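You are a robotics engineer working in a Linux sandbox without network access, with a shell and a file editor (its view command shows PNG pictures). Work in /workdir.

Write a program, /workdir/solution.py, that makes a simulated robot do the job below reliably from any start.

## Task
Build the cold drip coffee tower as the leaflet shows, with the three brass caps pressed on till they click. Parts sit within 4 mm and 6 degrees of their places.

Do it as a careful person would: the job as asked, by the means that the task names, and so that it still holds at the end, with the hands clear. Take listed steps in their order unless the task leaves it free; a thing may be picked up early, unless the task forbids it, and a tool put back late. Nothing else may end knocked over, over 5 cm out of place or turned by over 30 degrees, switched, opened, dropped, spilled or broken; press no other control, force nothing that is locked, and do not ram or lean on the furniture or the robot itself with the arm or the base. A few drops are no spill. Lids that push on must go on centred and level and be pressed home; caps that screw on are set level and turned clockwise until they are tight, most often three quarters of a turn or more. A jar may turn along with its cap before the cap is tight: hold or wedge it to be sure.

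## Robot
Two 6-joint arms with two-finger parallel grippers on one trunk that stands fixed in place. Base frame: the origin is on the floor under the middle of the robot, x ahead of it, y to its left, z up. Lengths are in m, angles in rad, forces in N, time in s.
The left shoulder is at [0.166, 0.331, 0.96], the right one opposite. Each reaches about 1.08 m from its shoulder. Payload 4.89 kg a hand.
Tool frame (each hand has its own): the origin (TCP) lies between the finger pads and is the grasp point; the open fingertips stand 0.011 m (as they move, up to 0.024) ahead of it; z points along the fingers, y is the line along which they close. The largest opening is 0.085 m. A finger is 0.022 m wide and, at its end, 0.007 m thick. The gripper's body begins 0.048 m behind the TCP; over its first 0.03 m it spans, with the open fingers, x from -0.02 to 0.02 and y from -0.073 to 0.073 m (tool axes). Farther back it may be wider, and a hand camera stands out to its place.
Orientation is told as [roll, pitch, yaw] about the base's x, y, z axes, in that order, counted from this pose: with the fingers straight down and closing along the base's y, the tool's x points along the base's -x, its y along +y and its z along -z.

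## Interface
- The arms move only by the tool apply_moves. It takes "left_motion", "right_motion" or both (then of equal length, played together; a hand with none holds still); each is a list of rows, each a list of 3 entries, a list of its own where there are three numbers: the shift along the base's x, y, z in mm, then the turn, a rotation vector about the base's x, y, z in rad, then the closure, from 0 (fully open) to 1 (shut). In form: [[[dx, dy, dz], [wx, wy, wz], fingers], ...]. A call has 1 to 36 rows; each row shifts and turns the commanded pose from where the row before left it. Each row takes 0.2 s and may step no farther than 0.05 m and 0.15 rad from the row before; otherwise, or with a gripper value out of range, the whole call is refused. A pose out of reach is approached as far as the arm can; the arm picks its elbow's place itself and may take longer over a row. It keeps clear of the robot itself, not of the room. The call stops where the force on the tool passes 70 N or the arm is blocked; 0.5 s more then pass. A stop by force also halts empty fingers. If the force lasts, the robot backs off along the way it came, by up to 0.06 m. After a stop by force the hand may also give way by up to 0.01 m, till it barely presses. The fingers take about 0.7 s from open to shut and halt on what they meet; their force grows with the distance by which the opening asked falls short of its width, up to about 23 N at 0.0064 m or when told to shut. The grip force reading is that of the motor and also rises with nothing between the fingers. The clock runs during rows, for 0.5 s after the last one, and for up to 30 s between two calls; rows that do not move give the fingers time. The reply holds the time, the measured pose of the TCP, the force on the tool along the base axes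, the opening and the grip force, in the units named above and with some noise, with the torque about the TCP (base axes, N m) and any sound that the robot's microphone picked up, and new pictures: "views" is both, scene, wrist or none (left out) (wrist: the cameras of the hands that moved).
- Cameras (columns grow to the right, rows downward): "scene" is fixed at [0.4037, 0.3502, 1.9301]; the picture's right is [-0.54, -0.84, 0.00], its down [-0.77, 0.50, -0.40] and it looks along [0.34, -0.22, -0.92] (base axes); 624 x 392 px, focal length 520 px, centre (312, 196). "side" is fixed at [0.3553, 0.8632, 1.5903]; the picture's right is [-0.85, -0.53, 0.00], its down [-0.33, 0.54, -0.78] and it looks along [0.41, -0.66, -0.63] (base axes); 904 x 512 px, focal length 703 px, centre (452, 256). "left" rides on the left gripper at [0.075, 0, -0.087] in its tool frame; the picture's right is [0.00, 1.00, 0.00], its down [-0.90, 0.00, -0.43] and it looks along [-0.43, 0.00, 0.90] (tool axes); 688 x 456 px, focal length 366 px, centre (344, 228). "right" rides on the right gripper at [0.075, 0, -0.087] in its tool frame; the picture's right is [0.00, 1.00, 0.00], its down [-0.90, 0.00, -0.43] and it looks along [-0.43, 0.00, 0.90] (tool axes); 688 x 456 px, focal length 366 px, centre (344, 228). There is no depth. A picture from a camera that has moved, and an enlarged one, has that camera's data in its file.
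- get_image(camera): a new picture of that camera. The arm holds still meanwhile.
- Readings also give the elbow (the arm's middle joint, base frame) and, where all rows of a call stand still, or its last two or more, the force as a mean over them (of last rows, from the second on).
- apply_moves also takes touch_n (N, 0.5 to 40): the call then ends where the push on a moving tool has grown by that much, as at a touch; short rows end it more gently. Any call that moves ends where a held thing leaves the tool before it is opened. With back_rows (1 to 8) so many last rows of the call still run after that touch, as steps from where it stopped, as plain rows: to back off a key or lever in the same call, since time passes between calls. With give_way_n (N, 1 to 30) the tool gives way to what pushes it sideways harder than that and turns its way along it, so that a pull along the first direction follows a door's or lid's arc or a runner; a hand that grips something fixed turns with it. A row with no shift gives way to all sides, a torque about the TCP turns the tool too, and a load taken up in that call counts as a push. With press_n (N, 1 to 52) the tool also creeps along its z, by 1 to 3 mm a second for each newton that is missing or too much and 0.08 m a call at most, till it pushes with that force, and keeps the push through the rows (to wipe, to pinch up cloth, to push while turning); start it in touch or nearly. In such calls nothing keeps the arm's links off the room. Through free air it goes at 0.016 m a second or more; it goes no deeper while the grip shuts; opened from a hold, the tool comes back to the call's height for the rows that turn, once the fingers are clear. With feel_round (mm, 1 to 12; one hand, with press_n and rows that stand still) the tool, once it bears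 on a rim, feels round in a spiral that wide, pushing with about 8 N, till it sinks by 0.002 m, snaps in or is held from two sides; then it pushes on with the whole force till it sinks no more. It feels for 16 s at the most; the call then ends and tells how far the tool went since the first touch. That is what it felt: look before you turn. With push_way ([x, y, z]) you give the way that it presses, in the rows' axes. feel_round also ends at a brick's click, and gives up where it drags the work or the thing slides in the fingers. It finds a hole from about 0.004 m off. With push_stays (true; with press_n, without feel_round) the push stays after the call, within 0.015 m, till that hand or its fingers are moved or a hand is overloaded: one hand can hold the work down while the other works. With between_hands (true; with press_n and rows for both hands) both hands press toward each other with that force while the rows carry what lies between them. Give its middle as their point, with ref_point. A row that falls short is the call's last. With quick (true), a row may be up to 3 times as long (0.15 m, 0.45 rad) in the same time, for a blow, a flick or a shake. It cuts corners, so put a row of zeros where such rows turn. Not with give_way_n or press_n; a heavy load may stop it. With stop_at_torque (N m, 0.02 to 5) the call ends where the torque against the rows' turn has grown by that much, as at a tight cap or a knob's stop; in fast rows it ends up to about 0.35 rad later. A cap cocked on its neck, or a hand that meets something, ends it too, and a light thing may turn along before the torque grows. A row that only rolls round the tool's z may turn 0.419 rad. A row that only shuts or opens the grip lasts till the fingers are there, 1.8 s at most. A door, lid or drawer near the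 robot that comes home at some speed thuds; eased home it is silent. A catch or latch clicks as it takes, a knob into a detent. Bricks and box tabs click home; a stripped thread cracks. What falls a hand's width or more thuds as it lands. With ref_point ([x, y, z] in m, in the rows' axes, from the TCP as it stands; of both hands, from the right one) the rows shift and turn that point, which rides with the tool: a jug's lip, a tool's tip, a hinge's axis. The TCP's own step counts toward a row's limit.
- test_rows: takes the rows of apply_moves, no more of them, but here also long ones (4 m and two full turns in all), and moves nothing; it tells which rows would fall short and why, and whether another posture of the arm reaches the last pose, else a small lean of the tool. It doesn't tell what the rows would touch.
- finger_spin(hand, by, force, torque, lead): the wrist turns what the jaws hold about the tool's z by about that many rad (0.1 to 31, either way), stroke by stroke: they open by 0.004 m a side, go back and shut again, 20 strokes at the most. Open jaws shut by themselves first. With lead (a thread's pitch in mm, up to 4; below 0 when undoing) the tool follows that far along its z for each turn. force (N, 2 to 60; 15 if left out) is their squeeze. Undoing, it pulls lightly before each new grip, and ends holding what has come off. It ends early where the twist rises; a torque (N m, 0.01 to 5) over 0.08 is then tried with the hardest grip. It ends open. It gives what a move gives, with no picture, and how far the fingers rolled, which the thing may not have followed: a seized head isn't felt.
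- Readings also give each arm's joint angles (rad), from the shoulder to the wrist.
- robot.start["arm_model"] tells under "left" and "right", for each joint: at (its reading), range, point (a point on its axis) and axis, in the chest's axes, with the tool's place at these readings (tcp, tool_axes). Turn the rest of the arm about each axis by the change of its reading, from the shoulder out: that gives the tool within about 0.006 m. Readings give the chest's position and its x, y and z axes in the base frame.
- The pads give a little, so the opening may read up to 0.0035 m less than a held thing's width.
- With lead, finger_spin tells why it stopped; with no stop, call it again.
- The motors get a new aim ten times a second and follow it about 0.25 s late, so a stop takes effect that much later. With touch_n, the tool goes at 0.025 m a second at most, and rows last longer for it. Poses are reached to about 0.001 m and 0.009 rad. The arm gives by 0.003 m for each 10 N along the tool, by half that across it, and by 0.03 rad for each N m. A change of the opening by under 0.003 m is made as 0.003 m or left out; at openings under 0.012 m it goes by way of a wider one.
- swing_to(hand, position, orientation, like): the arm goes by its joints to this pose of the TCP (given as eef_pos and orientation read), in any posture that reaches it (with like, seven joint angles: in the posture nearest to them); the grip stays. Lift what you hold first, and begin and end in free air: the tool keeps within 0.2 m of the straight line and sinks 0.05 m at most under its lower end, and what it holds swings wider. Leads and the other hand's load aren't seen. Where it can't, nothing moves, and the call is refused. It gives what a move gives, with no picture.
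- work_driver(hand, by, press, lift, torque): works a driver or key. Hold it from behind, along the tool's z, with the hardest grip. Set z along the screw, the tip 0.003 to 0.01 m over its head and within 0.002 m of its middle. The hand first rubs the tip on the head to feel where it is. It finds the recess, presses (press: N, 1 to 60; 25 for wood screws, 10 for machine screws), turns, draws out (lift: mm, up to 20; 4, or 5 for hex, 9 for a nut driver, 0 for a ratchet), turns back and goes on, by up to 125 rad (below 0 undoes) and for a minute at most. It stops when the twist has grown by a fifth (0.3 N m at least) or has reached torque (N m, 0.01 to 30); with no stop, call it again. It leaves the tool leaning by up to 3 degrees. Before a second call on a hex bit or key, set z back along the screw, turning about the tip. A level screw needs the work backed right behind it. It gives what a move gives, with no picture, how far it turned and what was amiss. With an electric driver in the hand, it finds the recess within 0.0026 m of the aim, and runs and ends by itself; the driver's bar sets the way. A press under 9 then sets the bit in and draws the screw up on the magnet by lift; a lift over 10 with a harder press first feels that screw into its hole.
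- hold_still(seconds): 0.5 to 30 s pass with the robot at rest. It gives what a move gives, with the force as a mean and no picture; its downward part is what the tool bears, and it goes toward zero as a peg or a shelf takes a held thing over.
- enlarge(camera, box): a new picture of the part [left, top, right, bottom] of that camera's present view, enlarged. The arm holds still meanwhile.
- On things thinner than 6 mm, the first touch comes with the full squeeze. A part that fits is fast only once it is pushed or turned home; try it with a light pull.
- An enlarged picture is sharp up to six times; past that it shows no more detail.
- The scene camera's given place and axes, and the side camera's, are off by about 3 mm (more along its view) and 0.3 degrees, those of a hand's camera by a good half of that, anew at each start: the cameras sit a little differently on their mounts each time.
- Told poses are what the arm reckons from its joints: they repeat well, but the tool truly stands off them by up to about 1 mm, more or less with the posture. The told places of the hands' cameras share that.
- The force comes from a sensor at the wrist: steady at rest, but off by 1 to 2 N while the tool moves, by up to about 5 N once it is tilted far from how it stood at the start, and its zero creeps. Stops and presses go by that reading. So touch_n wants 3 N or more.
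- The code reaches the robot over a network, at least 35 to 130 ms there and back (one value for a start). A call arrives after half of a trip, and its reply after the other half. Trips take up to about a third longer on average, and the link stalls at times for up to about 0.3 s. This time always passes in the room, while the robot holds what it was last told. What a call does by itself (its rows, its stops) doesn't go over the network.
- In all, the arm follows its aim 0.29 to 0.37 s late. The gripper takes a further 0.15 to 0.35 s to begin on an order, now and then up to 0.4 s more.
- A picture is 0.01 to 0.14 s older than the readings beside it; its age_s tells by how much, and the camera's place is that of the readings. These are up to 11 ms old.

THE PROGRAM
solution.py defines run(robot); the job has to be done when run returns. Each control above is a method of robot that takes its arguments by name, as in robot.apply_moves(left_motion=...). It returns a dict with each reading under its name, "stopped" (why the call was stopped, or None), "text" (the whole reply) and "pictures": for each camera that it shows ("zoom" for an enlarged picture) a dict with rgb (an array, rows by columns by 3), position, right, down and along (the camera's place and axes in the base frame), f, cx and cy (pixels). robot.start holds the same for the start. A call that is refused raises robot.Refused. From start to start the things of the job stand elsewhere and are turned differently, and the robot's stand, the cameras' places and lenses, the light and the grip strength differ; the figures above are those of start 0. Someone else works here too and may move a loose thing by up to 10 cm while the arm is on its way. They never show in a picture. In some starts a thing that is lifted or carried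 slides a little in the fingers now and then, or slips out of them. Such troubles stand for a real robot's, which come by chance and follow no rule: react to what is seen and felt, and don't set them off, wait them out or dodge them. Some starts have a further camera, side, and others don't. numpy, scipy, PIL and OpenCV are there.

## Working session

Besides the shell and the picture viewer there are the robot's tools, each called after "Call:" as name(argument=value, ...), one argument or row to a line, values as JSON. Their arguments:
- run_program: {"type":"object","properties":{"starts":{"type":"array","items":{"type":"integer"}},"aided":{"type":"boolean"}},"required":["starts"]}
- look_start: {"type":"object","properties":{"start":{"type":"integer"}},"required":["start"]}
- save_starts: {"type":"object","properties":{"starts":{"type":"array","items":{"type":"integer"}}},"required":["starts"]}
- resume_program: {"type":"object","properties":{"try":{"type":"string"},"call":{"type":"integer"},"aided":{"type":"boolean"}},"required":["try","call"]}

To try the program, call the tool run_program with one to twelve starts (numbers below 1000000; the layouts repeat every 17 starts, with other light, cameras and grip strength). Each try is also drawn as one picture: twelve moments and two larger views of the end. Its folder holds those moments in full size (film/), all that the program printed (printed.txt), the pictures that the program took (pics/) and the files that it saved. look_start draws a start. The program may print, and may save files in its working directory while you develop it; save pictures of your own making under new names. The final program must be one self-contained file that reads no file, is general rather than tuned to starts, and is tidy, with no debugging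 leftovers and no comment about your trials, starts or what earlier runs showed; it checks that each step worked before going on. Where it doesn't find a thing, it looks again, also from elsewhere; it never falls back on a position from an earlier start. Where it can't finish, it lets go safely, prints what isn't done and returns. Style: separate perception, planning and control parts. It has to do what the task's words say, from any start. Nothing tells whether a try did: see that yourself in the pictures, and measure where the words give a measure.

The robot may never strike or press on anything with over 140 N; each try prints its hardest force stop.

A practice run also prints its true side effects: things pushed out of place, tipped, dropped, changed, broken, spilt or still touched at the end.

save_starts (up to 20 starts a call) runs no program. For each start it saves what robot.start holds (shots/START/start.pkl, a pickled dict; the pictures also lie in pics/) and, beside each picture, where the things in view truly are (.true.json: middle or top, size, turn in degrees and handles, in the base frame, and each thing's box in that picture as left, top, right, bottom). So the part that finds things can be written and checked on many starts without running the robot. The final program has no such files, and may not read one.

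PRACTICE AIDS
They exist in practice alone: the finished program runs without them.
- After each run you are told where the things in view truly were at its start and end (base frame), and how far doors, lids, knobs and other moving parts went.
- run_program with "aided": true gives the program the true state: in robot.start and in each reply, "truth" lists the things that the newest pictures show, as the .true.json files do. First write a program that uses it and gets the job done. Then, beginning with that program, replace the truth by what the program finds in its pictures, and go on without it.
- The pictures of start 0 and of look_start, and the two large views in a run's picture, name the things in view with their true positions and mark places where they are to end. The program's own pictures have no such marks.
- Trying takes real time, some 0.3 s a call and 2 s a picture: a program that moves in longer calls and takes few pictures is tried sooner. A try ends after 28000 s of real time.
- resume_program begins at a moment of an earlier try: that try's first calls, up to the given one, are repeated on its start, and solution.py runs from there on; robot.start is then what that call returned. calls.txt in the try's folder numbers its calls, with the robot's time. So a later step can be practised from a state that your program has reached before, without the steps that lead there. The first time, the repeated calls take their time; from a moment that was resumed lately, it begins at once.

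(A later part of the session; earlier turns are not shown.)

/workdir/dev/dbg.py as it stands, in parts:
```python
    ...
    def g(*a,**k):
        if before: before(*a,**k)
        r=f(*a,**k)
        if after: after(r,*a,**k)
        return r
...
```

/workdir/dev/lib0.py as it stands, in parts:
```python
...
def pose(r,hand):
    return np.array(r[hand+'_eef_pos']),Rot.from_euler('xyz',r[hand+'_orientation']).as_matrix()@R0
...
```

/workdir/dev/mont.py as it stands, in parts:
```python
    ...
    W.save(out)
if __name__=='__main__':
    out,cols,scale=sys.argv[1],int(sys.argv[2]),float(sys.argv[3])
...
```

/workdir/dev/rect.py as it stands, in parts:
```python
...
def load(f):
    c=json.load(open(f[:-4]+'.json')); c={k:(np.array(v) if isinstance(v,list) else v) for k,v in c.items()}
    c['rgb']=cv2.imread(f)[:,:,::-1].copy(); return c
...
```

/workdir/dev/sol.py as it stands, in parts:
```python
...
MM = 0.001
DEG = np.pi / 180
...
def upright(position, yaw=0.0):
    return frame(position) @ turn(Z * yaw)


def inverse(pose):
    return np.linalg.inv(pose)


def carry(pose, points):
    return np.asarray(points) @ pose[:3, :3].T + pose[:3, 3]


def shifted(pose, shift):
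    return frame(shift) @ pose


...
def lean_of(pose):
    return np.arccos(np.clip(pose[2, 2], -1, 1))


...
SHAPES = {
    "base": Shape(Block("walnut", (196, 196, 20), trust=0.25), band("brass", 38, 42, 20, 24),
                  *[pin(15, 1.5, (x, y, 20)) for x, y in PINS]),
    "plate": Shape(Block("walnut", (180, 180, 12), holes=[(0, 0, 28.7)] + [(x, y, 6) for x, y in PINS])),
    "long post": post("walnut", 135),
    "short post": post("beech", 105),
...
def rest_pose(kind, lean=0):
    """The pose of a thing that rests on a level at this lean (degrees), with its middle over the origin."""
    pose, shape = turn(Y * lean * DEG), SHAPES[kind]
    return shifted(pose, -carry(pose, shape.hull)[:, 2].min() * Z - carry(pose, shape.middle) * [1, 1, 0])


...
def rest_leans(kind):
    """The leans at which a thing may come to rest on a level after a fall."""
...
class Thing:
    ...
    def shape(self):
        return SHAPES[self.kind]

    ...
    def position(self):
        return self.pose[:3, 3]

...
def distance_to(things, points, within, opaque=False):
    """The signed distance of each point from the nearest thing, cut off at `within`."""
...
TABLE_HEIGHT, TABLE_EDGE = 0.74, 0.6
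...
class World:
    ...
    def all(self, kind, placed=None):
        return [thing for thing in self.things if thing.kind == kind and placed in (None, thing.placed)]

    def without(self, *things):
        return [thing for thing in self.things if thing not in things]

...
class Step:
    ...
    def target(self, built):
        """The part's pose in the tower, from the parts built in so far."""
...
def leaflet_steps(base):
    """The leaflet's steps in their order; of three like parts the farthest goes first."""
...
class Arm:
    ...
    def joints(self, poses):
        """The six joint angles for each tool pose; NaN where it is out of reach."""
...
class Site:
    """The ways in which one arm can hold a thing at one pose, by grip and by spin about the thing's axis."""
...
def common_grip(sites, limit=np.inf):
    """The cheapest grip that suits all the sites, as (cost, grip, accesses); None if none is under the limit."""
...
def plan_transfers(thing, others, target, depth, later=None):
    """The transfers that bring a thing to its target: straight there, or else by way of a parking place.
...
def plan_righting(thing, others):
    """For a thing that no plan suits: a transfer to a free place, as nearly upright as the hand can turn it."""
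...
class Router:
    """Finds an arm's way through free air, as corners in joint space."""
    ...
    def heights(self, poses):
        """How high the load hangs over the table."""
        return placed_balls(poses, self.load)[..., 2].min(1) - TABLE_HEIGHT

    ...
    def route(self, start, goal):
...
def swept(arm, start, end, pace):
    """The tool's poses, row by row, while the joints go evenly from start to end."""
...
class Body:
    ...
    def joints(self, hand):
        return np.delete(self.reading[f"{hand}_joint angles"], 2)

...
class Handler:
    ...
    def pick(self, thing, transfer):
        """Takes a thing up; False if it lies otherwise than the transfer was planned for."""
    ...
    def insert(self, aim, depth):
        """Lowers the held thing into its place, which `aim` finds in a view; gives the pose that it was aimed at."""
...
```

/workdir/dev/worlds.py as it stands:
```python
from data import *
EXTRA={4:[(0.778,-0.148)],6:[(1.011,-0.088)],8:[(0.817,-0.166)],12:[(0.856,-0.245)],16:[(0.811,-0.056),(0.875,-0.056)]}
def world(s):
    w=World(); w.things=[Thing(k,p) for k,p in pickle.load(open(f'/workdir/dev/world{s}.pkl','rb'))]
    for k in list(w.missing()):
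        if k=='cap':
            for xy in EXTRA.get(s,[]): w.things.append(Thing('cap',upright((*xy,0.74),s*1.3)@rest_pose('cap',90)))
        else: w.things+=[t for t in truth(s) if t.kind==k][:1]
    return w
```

```bash
cd /workdir && cat /tmp/t27.out; for s in 3 5 14; do echo == $s; grep -n -B6 -A14 'left the tool' runs/022_start$s/log.txt | cut -c1-200 | head -70; done
```

```text
0 37s route 26s rows 902 long post 2 carry 5 2.6s; long post 1 carry 6 8.8s; long post 0 carry 4 2.5s; cap 2 carry 5 2.2s
1 36s route 31s rows 842 long post 2 carry 5 6.1s; long post 1 carry 6 9.8s; long post 0 carry 4 3.3s; upper plate carry 4 1.7s
2 70s route 50s rows 678 long post 0 carry 4 4.4s; long post 2 carry 7 13.1s; long post 1 carry 5 3.6s; short post 2 carry 4 4.9s; upper plate carry 6 2.8s; cap 0 carry 5 6.3s; cap 2 carry 8 3.4s; cap 1 carry 5 5.3s
4 130s route 123s rows 539 funnel carry 3 1.6s; long post 1 carry 5 14.8s; long post 2 carry 5 26.0s; long post 0 carry 5 22.2s; lower plate carry 4 5.9s; chamber carry 3 1.7s; spreader carry 3 3.5s; short post 1 carry 5 2.9s; short post 0 carry 4 21.3s; upper plate carry 3 5.1s; cap 1 carry 5 6.9s; cap 2 carry 5 3.4s; stopper carry 5 1.9s
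5 72s route 67s rows 795 long post 2 carry 5 3.3s; long post 1 carry 6 12.4s; long post 0 carry 4 2.6s; spreader carry FAIL 36.5s; spreader carry 4 1.8s; cap 0 carry 6 1.6s
6 59s route 48s rows 634 carafe carry 4 5.8s; long post 2 carry 5 6.6s; long post 1 carry 6 10.8s; long post 0 carry 4 3.5s; spreader carry 4 2.1s; short post 1 carry 5 1.5s; cap 2 carry 5 8.6s
7 54s route 49s rows 793 funnel carry 3 1.7s; long post 2 carry 5 7.5s; long post 1 carry 7 16.5s; long post 0 carry 4 2.9s; short post 1 carry 5 2.8s; upper plate carry 3 4.5s; cap 2 carry 5 4.9s
8 70s route 63s rows 680 funnel carry 4 2.0s; long post 2 carry 5 4.0s; long post 0 carry 5 8.7s; long post 1 carry 7 12.5s; short post 1 carry 4 6.6s; upper plate carry 4 2.7s; cap 2 carry 4 10.8s; cap 0 carry 4 6.7s
9 62s route 58s rows 725 long post 0 carry 4 5.8s; long post 2 carry 7 12.1s; long post 1 carry 4 2.9s; lower plate carry 3 2.2s; short post 2 carry 5 7.0s; upper plate carry 3 1.7s; cap 0 carry 7 7.7s; cap 2 carry 4 9.7s
12 48s route 33s rows 714 long post 2 carry 5 5.5s; long post 1 carry 6 10.6s; long post 0 carry 4 2.8s; cap 0 carry 6 3.7s
13 63s route 46s rows 762 long post 0 carry 5 6.1s; long post 2 carry 7 16.1s; long post 1 carry 5 3.5s; short post 2 carry 4 4.9s; cap 0 carry 7 7.5s
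14 49s route 44s rows 813 long post 2 carry 5 3.7s; long post 0 carry 5 8.7s; long post 1 carry 7 9.3s; short post 1 carry 6 3.5s; cap 2 carry 4 5.9s; cap 0 carry 4 3.0s
15 41s route 36s rows 900 long post 1 carry 5 9.2s; long post 2 carry 5 8.7s; long post 0 carry 5 3.5s; cap 1 carry 6 3.8s; cap 2 carry 5 1.5s
16 51s route 44s rows 810 long post 2 carry 5 5.6s; long post 0 carry 5 7.9s; long post 1 carry 6 8.1s; short post 1 carry 6 4.0s; cap 0 carry 4 4.6s; cap 1 to 4 2.2s; stopper carry 4 1.6s
== 3
220-  plan cap [ 771.4 -181.5  751. ] r90/h15/4.4
221-      pre c0.97 right26 cap 1 d [-0.2 -0.5  0. ] w2.9 sup 0.71 n 0 lean 90.0 
222-      grasp right27 cap 1 d [0.2 0.3 0. ] w1.8 sup 0.69 n 86 lean 90.0 
223-    shut #279 22.0 24.5
224-      fit_illusion right27 cap 1 d [ 0.4  0.9 -1.4] w0.0 sup 0.72 n 86 lean 90.0 
225-      hand right28 cap 1 d [ 0.3 -0.1 -0.2] w0.1 sup 0.80 n 72 lean 90.1 
226:    #282 t=705 {} | stopped in row 13 (right hand): the held thing left the tool {} F [-0.7, 0.8, -0.5] z 784.2
227:  !! #282 the right hand didn't arrive (stopped in row 13 (right hand): the held thing left the tool; the commanded pose is now the measured one)
228-  look [853.   75.7 762.3] 104 ('right29', array([ 713.7, -164.6,  956.2])) {'cap': 1}
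229-      verify right29 base 1 d [-0.8 -1.3  0. ] w0.1 sup 0.65 n 128 lean 0.0 err [0.5 0.  0.5] tilt 0
230-  look [698.3 -40.6 752. ] 36 ('right30', array([ 697.9, -129.3,  993.9])) {'cap': 1}
231-      sight cap [735.1 -48.3 751. ] lean 90 yaw 36 sup 0.68 col 0.96 ov 0.94 
232-      sight cap [735.3 -47.9 751.7] lean 112 yaw 45 sup 0.48 col 0.90 ov 0.92 
233-      sight cap [735.  -48.6 752.9] lean 143 yaw 51 sup 0.43 col 0.97 ov 0.94 
234-      sight cap [731.7 -49.5 754. ] lean 0 yaw 0 sup 0.37 col 0.90 ov 0.83 
235-      sight cap [728.6 -56.9 753.9] lean 172 yaw -87 sup 0.31 col 0.63 ov 0.64 
236-STEP cap 0 #291 t=720 real=1280 cpu=86
237-  plan cap [735.1 -48.3 751. ] r88/h16/5.0
238-      pre c0.97 right31 cap 1 d [ 0. -0.  0.] w0.9 sup 0.56 n 0 lean 90.0 
239-      grasp right32 cap 1 d [-0.1 -0.1  0. ] w2.6 sup 0.79 n 86 lean 90.0 
240-    shut #298 22.0 24.6
241-      fit_illusion right32 cap 1 d [ 0.4  0.5 -1. ] w0.0 sup 0.80 n 86 lean 90.0 
--
251-  plan cap [817.3 -79.3 751. ] r68/h22/4.9
252-      pre c0.97 right36 cap 1 d [-1.2 -1.6  0. ] w0.6 sup 0.68 n 0 lean 90.0 
253-      grasp right37 cap 1 d [ 0.  -0.2  0. ] w0.3 sup 0.70 n 90 lean 90.0 
254-    shut #316 22.0 24.2
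255-      fit_illusion right37 cap 1 d [ 0.1 -0.4 -2. ] w0.0 sup 0.77 n 90 lean 90.0 
256-      hand right38 cap 1 d [-0.1  0.1 -0.4] w0.0 sup 0.69 n 66 lean 90.1 
257:    #319 t=803 {} | stopped in row 19 (right hand): the held thing left the tool {} F [-0.2, -1.2, -0.2] z 796.2
258:  !! #319 the right hand didn't arrive (stopped in row 19 (right hand): the held thing left the tool; the commanded pose is now the measured one)
259-  look [852.2  74.4 762.3] 104 ('right39', array([ 712.6, -166.1,  955.8])) {'cap': 1}
260-      verify right39 base 1 d [-0.4 -0.2  0. ] w0.1 sup 0.68 n 128 lean 0.0 err [ 0.1 -0.2  0.5] tilt 0
261-  look [720. -80. 752.] 37 ('right40', array([ 719.1, -168.6,  994.1])) {'cap': 1}
262-      sight cap [763.1 -58.1 751. ] lean 90 yaw -114 sup 0.58 col 0.90 ov 0.78 
263-      sight cap [765.1 -54.1 751.7] lean 112 yaw 62 sup 0.38 col 0.70 ov 0.82 
264-      sight cap [764.6 -54.9 752.9] lean 143 yaw 68 sup 0.61 col 0.88 ov 0.88 
265-      sight cap [763.3 -57.8 754. ] lean 0 yaw 0 sup 0.66 col 0.90 ov 0.89 
266-      sight cap [762.9 -62.5 753.9] lean 172 yaw -33 sup 0.45 col 0.70 ov 0.84 
267-STEP cap 1 #328 t=817 real=1514 cpu=100
268-  plan cap [763.3 -57.8 754. ] r22/h33/2.9
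269-      pre c0.97 right41 cap 1 d [-0.9  0.7  0. ] w0.0 sup 0.71 n 0 lean 0.0 
270-      grasp right42 cap 1 d [ 1.4 -0.1  0. ] w0.0 sup 0.86 n 69 lean 0.0 
271-    shut #335 22.0 25.0
272-      fit_illusion right42 cap 1 d [ 1.9  0.5 -1.3] w0.0 sup 0.89 n 69 lean 0.0 
== 5
278-  plan needle [ 949.3 -414.6  803. ] r45/h128/4.3
279-      pre c0.90 right41 needle 1 d [-0.1 -0.2  0. ] w0.0 sup 0.82 n 0 lean 0.0 
280-      grasp right42 needle 1 d [ 0.3 -0.5  0. ] w0.0 sup 0.72 n 63 lean 0.0 
281-    shut #359 19.5 24.6
282-      fit_illusion right42 needle 1 d [ 0.4 -0.1 -0.3] w0.0 sup 0.72 n 63 lean 0.0 
283-      hand right43 needle 1 d [-0.9 -0.7 -1.1] w0.5 sup 0.85 n 92 lean 0.4 
284:    #362 t=897 {} | stopped in row 26 (right hand): the held thing left the tool {'heard': 'thud'} F [1.6, 3.0, 0.2] z 1201.2
285:  !! #362 the right hand didn't arrive (stopped in row 26 (right hand): the held thing left the tool; the commanded pose is now the measured one)
286-  look [880.4  44.  762.3] 104 ('left73', array([742.8, 284. , 956.7])) {'needle': 1}
287-      verify left73 base 1 d [ 0.4 -0.2  0. ] w0.1 sup 0.69 n 158 lean 0.0 err [ 1.3 -0.5  0.5] tilt 0
288-  look [ 916.9 -120.   752. ] 32 ('left74', array([ 706.5, -121.1,  901.4])) {'needle': 1}
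289-      sight needle [957.7 -72.  746.8] lean 86 yaw 17 sup 0.83 col 0.82 ov 0.98 
290-STEP needle #372 t=923 real=1735 cpu=93
291-  plan needle [957.7 -72.  746.8] FAIL
292-  !! #372 no way to get at the needle
293-STEP needle #372 t=923 real=1741 cpu=98
294-  plan needle [957.7 -72.  746.8] FAIL
295-  !! #372 no way to get at the needle
296-STEP needle #372 t=923 real=1746 cpu=103
297-  plan needle [957.7 -72.  746.8] FAIL
298-  !! #372 no way to get at the needle
299-STEP needle #372 t=923 real=1752 cpu=108
== 14
260-  plan stopper [ 692.4 -227.5  749.5] l22/h29/3.2
261-      pre c0.98 left63 stopper 1 d [-0.4 -0.3  0. ] w0.0 sup 0.79 n 0 lean 0.0 err [0.  0.2 0.5] tilt 0
262-      grasp left64 stopper 1 d [0.1 0.1 0. ] w0.0 sup 0.84 n 155 lean 0.0 err [0.1 0.3 0.5] tilt 0
263-    shut #330 58.099999999999994 41.5
264-      fit_illusion left64 stopper 1 d [ 0.4 -0.2 -0.3] w0.0 sup 0.87 n 155 lean 0.0 err [0.6 0.1 0.2] tilt 0
265-      hand left65 stopper 1 d [ 0.1  0.  -0.2] w0.2 sup 0.79 n 149 lean 0.3 err [-0.   0.1 -0.6] tilt 0
266:    #333 t=886 {} | stopped in row 18 (left hand): the held thing left the tool {'heard': 'thud'} F [-1.6, 0.4, -2.8] z 1086.2
267:  !! #333 the left hand didn't arrive (stopped in row 18 (left hand): the held thing left the tool; the commanded pose is now the measured one)
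268-  look [865.7  38.8 762.3] 104 ('right41', array([ 746.5, -163.4,  927.4])) {'stopper': 1}
269-      verify right41 base 1 d [0.2 0.8 0. ] w0.0 sup 0.68 n 169 lean 0.0 err [0.1 0.9 0.5] tilt 0
270-  look [ 800. -120.  752.] 37 ('right42', array([ 756.2, -196.4,  994.3])) {'stopper': 1}
271-      sight stopper [ 809.8 -121.9  749.5] lean 0 yaw 0 sup 0.81 col 0.98 ov 0.97 err [-0.2  0.1  0.5] tilt 0
272-      sight stopper [ 811.  -120.2  749.5] lean 180 yaw 0 sup 0.42 col 0.97 ov 0.95 err [1.  1.8 0.5] tilt 0
273-STEP stopper #343 t=908 real=1705 cpu=81
274-  plan stopper [ 809.8 -121.9  749.5] l22/h29/3.2
275-      pre c0.95 left66 stopper 1 d [ 0.  -0.6  0. ] w0.0 sup 0.78 n 0 lean 0.0 err [-0.1 -0.5  0.5] tilt 0
276-      grasp left67 stopper 1 d [-0.4  0.1  0. ] w0.0 sup 0.79 n 155 lean 0.0 err [-0.6 -0.5  0.5] tilt 0
277-    shut #351 57.4 41.6
278-      fit_illusion left67 stopper 1 d [ 0.6 -0.2 -0.4] w0.0 sup 0.81 n 156 lean 0.0 err [ 0.1 -0.6  0.1] tilt 0
279-      hand left68 stopper 1 d [-0.   0.1 -0.2] w0.2 sup 0.76 n 137 lean 0.3 err [ 0.2 -0.5 -0. ] tilt 0
280-      hand left69 stopper 1 d [-0.   0.1 -0.2] w0.2 sup 0.73 n 137 lean 0.1 err [ 0.6 -0.1  0. ] tilt 0
281-      fit_bearers left69 globe 1 d [-0.4 -0.7  0. ] w0.0 sup 0.61 n 316 lean 0.0 err [ 0.4 -0.3  0. ] tilt 0
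```

View /workdir/runs/022_start5/film.png

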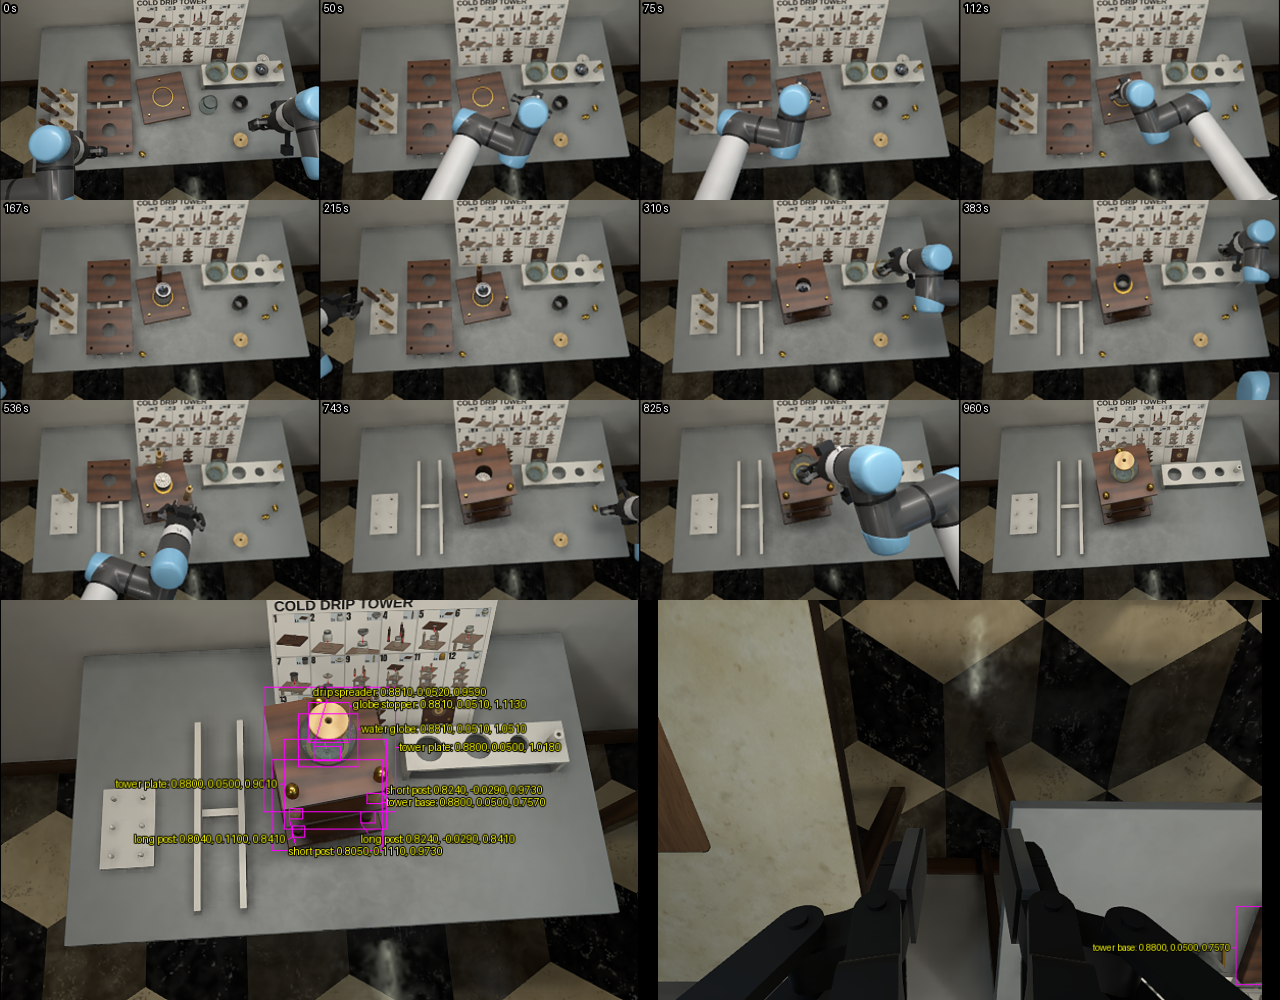

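```bash
cd /workdir; cat > /tmp/t50.py <<'EOF'
"""sample drop cases along the carry routes -> /tmp/drops_N.pkl"""
import sys,time,os; sys.path.insert(0,'/workdir/dev')
from worlds import *
def com_heights(kind,share):
    return np.array([carry(rest_pose(kind,l),share*SHAPES[kind].high*Z)[2] for l in range(181)])
COM={'carafe':.38,'funnel':.62,'long post':.45,'short post':.43,'chamber':.55,'sieve':.5,'spreader':.28,'cap':.5,'globe':.5,'stopper':.55,'needle':.78}
def settle(kind,lean):
    if kind=='plate': return 0
    h=com_heights(kind,COM[kind]); l=int(round(lean))
    while True:
        n=min((k for k in range(max(l-2,0),min(l+3,181))),key=lambda k:h[k])
        if h[n]>=h[l]: return l
        l=n
if __name__=='__main__':
  for s in map(int,sys.argv[1:]):
    rng=np.random.default_rng(s); w=world(s); built={'base':w.all('base')[0]}; cases=[]
    for st in leaflet_steps(built['base']):
        T=st.target(built); c=sorted(w.all(st.kind,False),key=lambda t:t.position[0])
        if not c: continue
        th=c[0]; O=w.without(th)
        for p in plan_transfers(th,O,T,st.depth*MM):
            arm=p.arm; J=lambda T: arm.joints(T[None])[0]
            acc=common_grip([Site(arm,Thing(th.kind,p.target),O,[p.grip],p.depth,step=5)])[2][0]
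            R=Router(arm,O,p.grip.width,carry(inverse(p.grip.hold),th.shape.skin))
            r=R.route(J(shifted(p.pick.tool,p.pick.loaded_way)),J(shifted(acc.tool,acc.loaded_way)))
            if r is not None:
                P=np.array(sum([swept(arm,a,b,.5) for a,b in zip(r,r[1:])],[])); H=R.heights(P); n=0
                for _ in range(200):
                    k=rng.integers(len(P)); pose=P[k]@inverse(p.grip.hold); xy=carry(pose,th.shape.middle)[:2]+rng.normal(0,.012+.2*H[k],2)
                    lean=settle(th.kind,np.degrees(np.arccos(rng.uniform(-1,1))) if H[k]>.06 or rng.random()<.4 or 'post' in th.kind else lean_of(pose)/DEG)
                    z=TABLE_HEIGHT
                    for b in O:
                        if b.kind in('base','plate') and np.abs(carry(inverse(b.pose),np.r_[xy,b.position[2]])[:2]).max()<.085 and b.position[2]<pose[2,3]: z=max(z,b.position[2]+b.shape.solids[0].half[2]*2)
                    q=upright(np.r_[xy,z],rng.uniform(0,6.28))@rest_pose(th.kind,lean); sk=carry(q,th.shape.skin)
                    if z>TABLE_HEIGHT:
                        low=sk[sk[:,2]<z+2*MM]
                        if distance_to(O,low-3*MM*Z,5*MM).max()>0: continue
                    if distance_to(O,sk+.8*MM*Z,5*MM).min()<0 or xy[0]<TABLE_EDGE+.01 or xy[0]>1.1: continue
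                    cases.append(dict(s=s,step=st.name,kind=th.kind,pose=q,lean=lean,h=H[k],others=[(t.kind,t.pose) for t in O],target=T,depth=st.depth*MM)); n+=1
                    if n==3: break
            th.pose=p.target
        th.pose=T; th.placed=True; built[st.name]=th
    pickle.dump(cases,open(f'/tmp/drops_{s}.pkl','wb')); print(s,len(cases),flush=True)
EOF
cat > /tmp/t51.py <<'EOF'
"""rehearse recovery of sampled drops"""
import sys,time,os; sys.path.insert(0,'/workdir/dev'); sys.path.insert(0,'/tmp')
from t50 import *
def tilt(g): 
    z=g.hold[:3,2]; x=g.hold[:3,0]; return 'E' if abs(g.hold[2,1])>.9 else round(np.degrees(np.arctan2(-x[2],-z[2])))
def desc(p): return '+'.join(f'{x.arm.hand[0]}{"F"*x.arm.flipped}{tilt(x.grip)}/{x.cost:.1f}' for x in p) or 'FAIL'
def chain(c):
    th=Thing(c['kind'],c['pose']); O=[Thing(*t) for t in c['others']]; out=[]
    for _ in range(4):
        p=plan_transfers(th,O,c['target'],c['depth'])
        if p: return True,out+[desc(p)]
        r=plan_righting(th,O)
        if not r: return False,out+['NOWAY']
        lean=settle(th.kind,lean_of(r.target)/DEG); out.append(f'R{desc([r])}>{lean_of(r.target)/DEG:.0f}>{lean}')
        z=r.target[:3,2]; th=Thing(th.kind,upright(np.r_[carry(r.target,th.shape.middle)[:2],TABLE_HEIGHT],np.arctan2(z[1],z[0]))@rest_pose(th.kind,lean))
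    return False,out+['LOOP']
if __name__=='__main__':
  for s in map(int,sys.argv[1:]):
    for i,c in enumerate(pickle.load(open(f'/tmp/drops_{s}.pkl','rb'))):
        t=time.time(); ok,out=chain(c); m=Thing(c['kind'],c['pose']).middle
        print('OK ' if ok else 'BAD',s,i,c['kind'].replace(' ','_'),c['lean'],'%.3f %.3f %.3f'%tuple(m),'%.0fs'%(time.time()-t),*out,flush=True)
EOF
cd /tmp && python -c "
import sys; sys.path.insert(0,'/workdir/dev')
from t50 import *
for k in COM: print(k,rest_leans(k),sorted({settle(k,l) for l in range(0,181,6)}))
"
export OMP_NUM_THREADS=1 OPENBLAS_NUM_THREADS=1
(nohup sh -c 'for s in 0 2 4 6 8 10 12 14 16; do python /tmp/t50.py $s; python /tmp/t51.py $s; done' > /tmp/t51a.out 2>&1 &)
(nohup sh -c 'for s in 1 3 5 7 9 13 15; do python /tmp/t50.py $s; python /tmp/t51.py $s; done' > /tmp/t51b.out 2>&1 &)
sleep 150; cat /tmp/t51a.out /tmp/t51b.out | head -60
```

```text
carafe [90, 102, 0, 180] [0, 90, 101, 180]
funnel [90, 48, 0, 180] [0, 48, 180]
long post [90, 0, 180] [0, 90, 180]
short post [90, 0, 180] [0, 90, 180]
chamber [90, 75, 102, 43, 0, 180] [0, 43, 75, 102, 180]
sieve [84, 0, 180] [0, 84, 180]
spreader [145, 0, 180] [0, 145, 180]
cap [90, 112, 143, 0, 172] [0, 90, 111, 143, 172]
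globe [79, 70, 106, 62, 116, 44, 0, 180] [0, 70, 180]
stopper [90, 0, 180] [0, 90, 180]
needle [86, 0, 180] [86, 180]
Traceback (most recent call last):
  File "/tmp/t50.py", line 37, in <module>
    if distance_to(O,low-3*MM*Z,5*MM).max()>0: continue
       ~~~~~~~~~~~~~~~~~~~~~~~~~~~~~~~~~~^^
ValueError: zero-size array to reduction operation maximum which has no identity
Traceback (most recent call last):
  File "/tmp/t51.py", line 19, in <module>
    for i,c in enumerate(pickle.load(open(f'/tmp/drops_{s}.pkl','rb'))):
                                     ~~~~^^^^^^^^^^^^^^^^^^^^^^^^^^^^
FileNotFoundError: [Errno 2] No such file or directory: '/tmp/drops_0.pkl'
Traceback (most recent call last):
  File "/tmp/t50.py", line 37, in <module>
    if distance_to(O,low-3*MM*Z,5*MM).max()>0: continue
       ~~~~~~~~~~~~~~~~~~~~~~~~~~~~~~~~~~^^
ValueError: zero-size array to reduction operation maximum which has no identity
Traceback (most recent call last):
  File "/tmp/t51.py", line 19, in <module>
    for i,c in enumerate(pickle.load(open(f'/tmp/drops_{s}.pkl','rb'))):
                                     ~~~~^^^^^^^^^^^^^^^^^^^^^^^^^^^^
FileNotFoundError: [Errno 2] No such file or directory: '/tmp/drops_2.pkl'
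Traceback (most recent call last):
  File "/tmp/t50.py", line 37, in <module>
    if distance_to(O,low-3*MM*Z,5*MM).max()>0: continue
       ~~~~~~~~~~~~~~~~~~~~~~~~~~~~~~~~~~^^
ValueError: zero-size array to reduction operation maximum which has no identity
Traceback (most recent call last):
  File "/tmp/t51.py", line 19, in <module>
    for i,c in enumerate(pickle.load(open(f'/tmp/drops_{s}.pkl','rb'))):
                                     ~~~~^^^^^^^^^^^^^^^^^^^^^^^^^^^^
FileNotFoundError: [Errno 2] No such file or directory: '/tmp/drops_4.pkl'
Traceback (most recent call last):
  File "/tmp/t50.py", line 37, in <module>
    if distance_to(O,low-3*MM*Z,5*MM).max()>0: continue
       ~~~~~~~~~~~~~~~~~~~~~~~~~~~~~~~~~~^^
ValueError: zero-size array to reduction operation maximum which has no identity
Traceback (most recent call last):
  File "/tmp/t51.py", line 19, in <module>
    for i,c in enumerate(pickle.load(open(f'/tmp/drops_{s}.pkl','rb'))):
                                     ~~~~^^^^^^^^^^^^^^^^^^^^^^^^^^^^
FileNotFoundError: [Errno 2] No such file or directory: '/tmp/drops_6.pkl'
Traceback (most recent call last):
  File "/tmp/t50.py", line 37, in <module>
    if distance_to(O,low-3*MM*Z,5*MM).max()>0: continue
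       ~~~~~~~~~~~~~~~~~~~~~~~~~~~~~~~~~~^^
ValueError: zero-size array to reduction operation maximum which has no identity
Traceback (most recent call last):
  File "/tmp/t51.py", line 19, in <module>
    for i,c in enumerate(pickle.load(open(f'/tmp/drops_{s}.pkl','rb'))):
                                     ~~~~^^^^^^^^^^^^^^^^^^^^^^^^^^^^
FileNotFoundError: [Errno 2] No such file or directory: '/tmp/drops_8.pkl'
```

```bash
cd /tmp && pkill -f 'for s in'; pkill -f t50.py; pkill -f t51.py; sed -i 's/low=sk\[sk\[:,2\]<z+2\*MM\]/low=sk[sk[:,2]<sk[:,2].min()+2*MM]*[1,1,0]+z*Z/' t50.py
mkdir -p /tmp/frozen && cp /workdir/dev/*.py /tmp/frozen/
export OMP_NUM_THREADS=1 OPENBLAS_NUM_THREADS=1
(nohup sh -c 'for s in 0 2 4 6 8 10 12 14 16; do python /tmp/t50.py $s; python /tmp/t51.py $s; done' > /tmp/t51a.out 2>&1 &)
(nohup sh -c 'for s in 1 3 5 7 9 13 15; do python /tmp/t50.py $s; python /tmp/t51.py $s; done' > /tmp/t51b.out 2>&1 &)
sleep 100; cat /tmp/t51a.out /tmp/t51b.out | head -40
```

```text
0 56
OK  0 0 carafe 90 0.726 -0.080 0.776 0s l45/2.2
OK  0 1 carafe 101 0.826 0.047 0.794 1s l-90/4.7+l22/1.7
OK  0 2 carafe 0 0.663 -0.052 0.781 0s l22/1.7
OK  0 3 funnel 48 0.917 -0.354 0.757 8s RrF-20/5.2>0>0 l0/2.7
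OK  0 4 funnel 48 0.855 -0.005 0.777 4s r24/4.9
OK  0 5 funnel 48 0.841 -0.077 0.757 0s r12/3.1
BAD 0 6 long_post 90 0.767 0.376 0.751 26s NOWAY
OK  0 7 long_post 90 0.713 0.411 0.751 8s l48/6.2+l22/1.9
OK  0 8 long_post 90 0.929 0.295 0.788 0s l-76/4.7+l22/1.9
1 54
OK  1 0 carafe 90 0.693 0.133 0.776 0s l45/2.2
OK  1 1 carafe 0 0.692 0.119 0.781 0s r22/1.7
OK  1 2 carafe 0 0.788 0.142 0.801 0s r22/1.7
OK  1 3 funnel 48 0.830 -0.219 0.757 0s r22/2.9
OK  1 4 funnel 48 0.896 0.127 0.777 0s l30/3.8
BAD 1 5 funnel 180 1.017 -0.158 0.760 3s NOWAY
OK  1 6 long_post 0 0.913 0.340 0.857 0s l38/1.9
BAD 1 7 long_post 90 0.858 0.464 0.751 28s NOWAY
BAD 1 8 long_post 90 0.869 0.306 0.751 10s NOWAY
BAD 1 9 long_post 90 0.871 0.466 0.751 12s NOWAY
```

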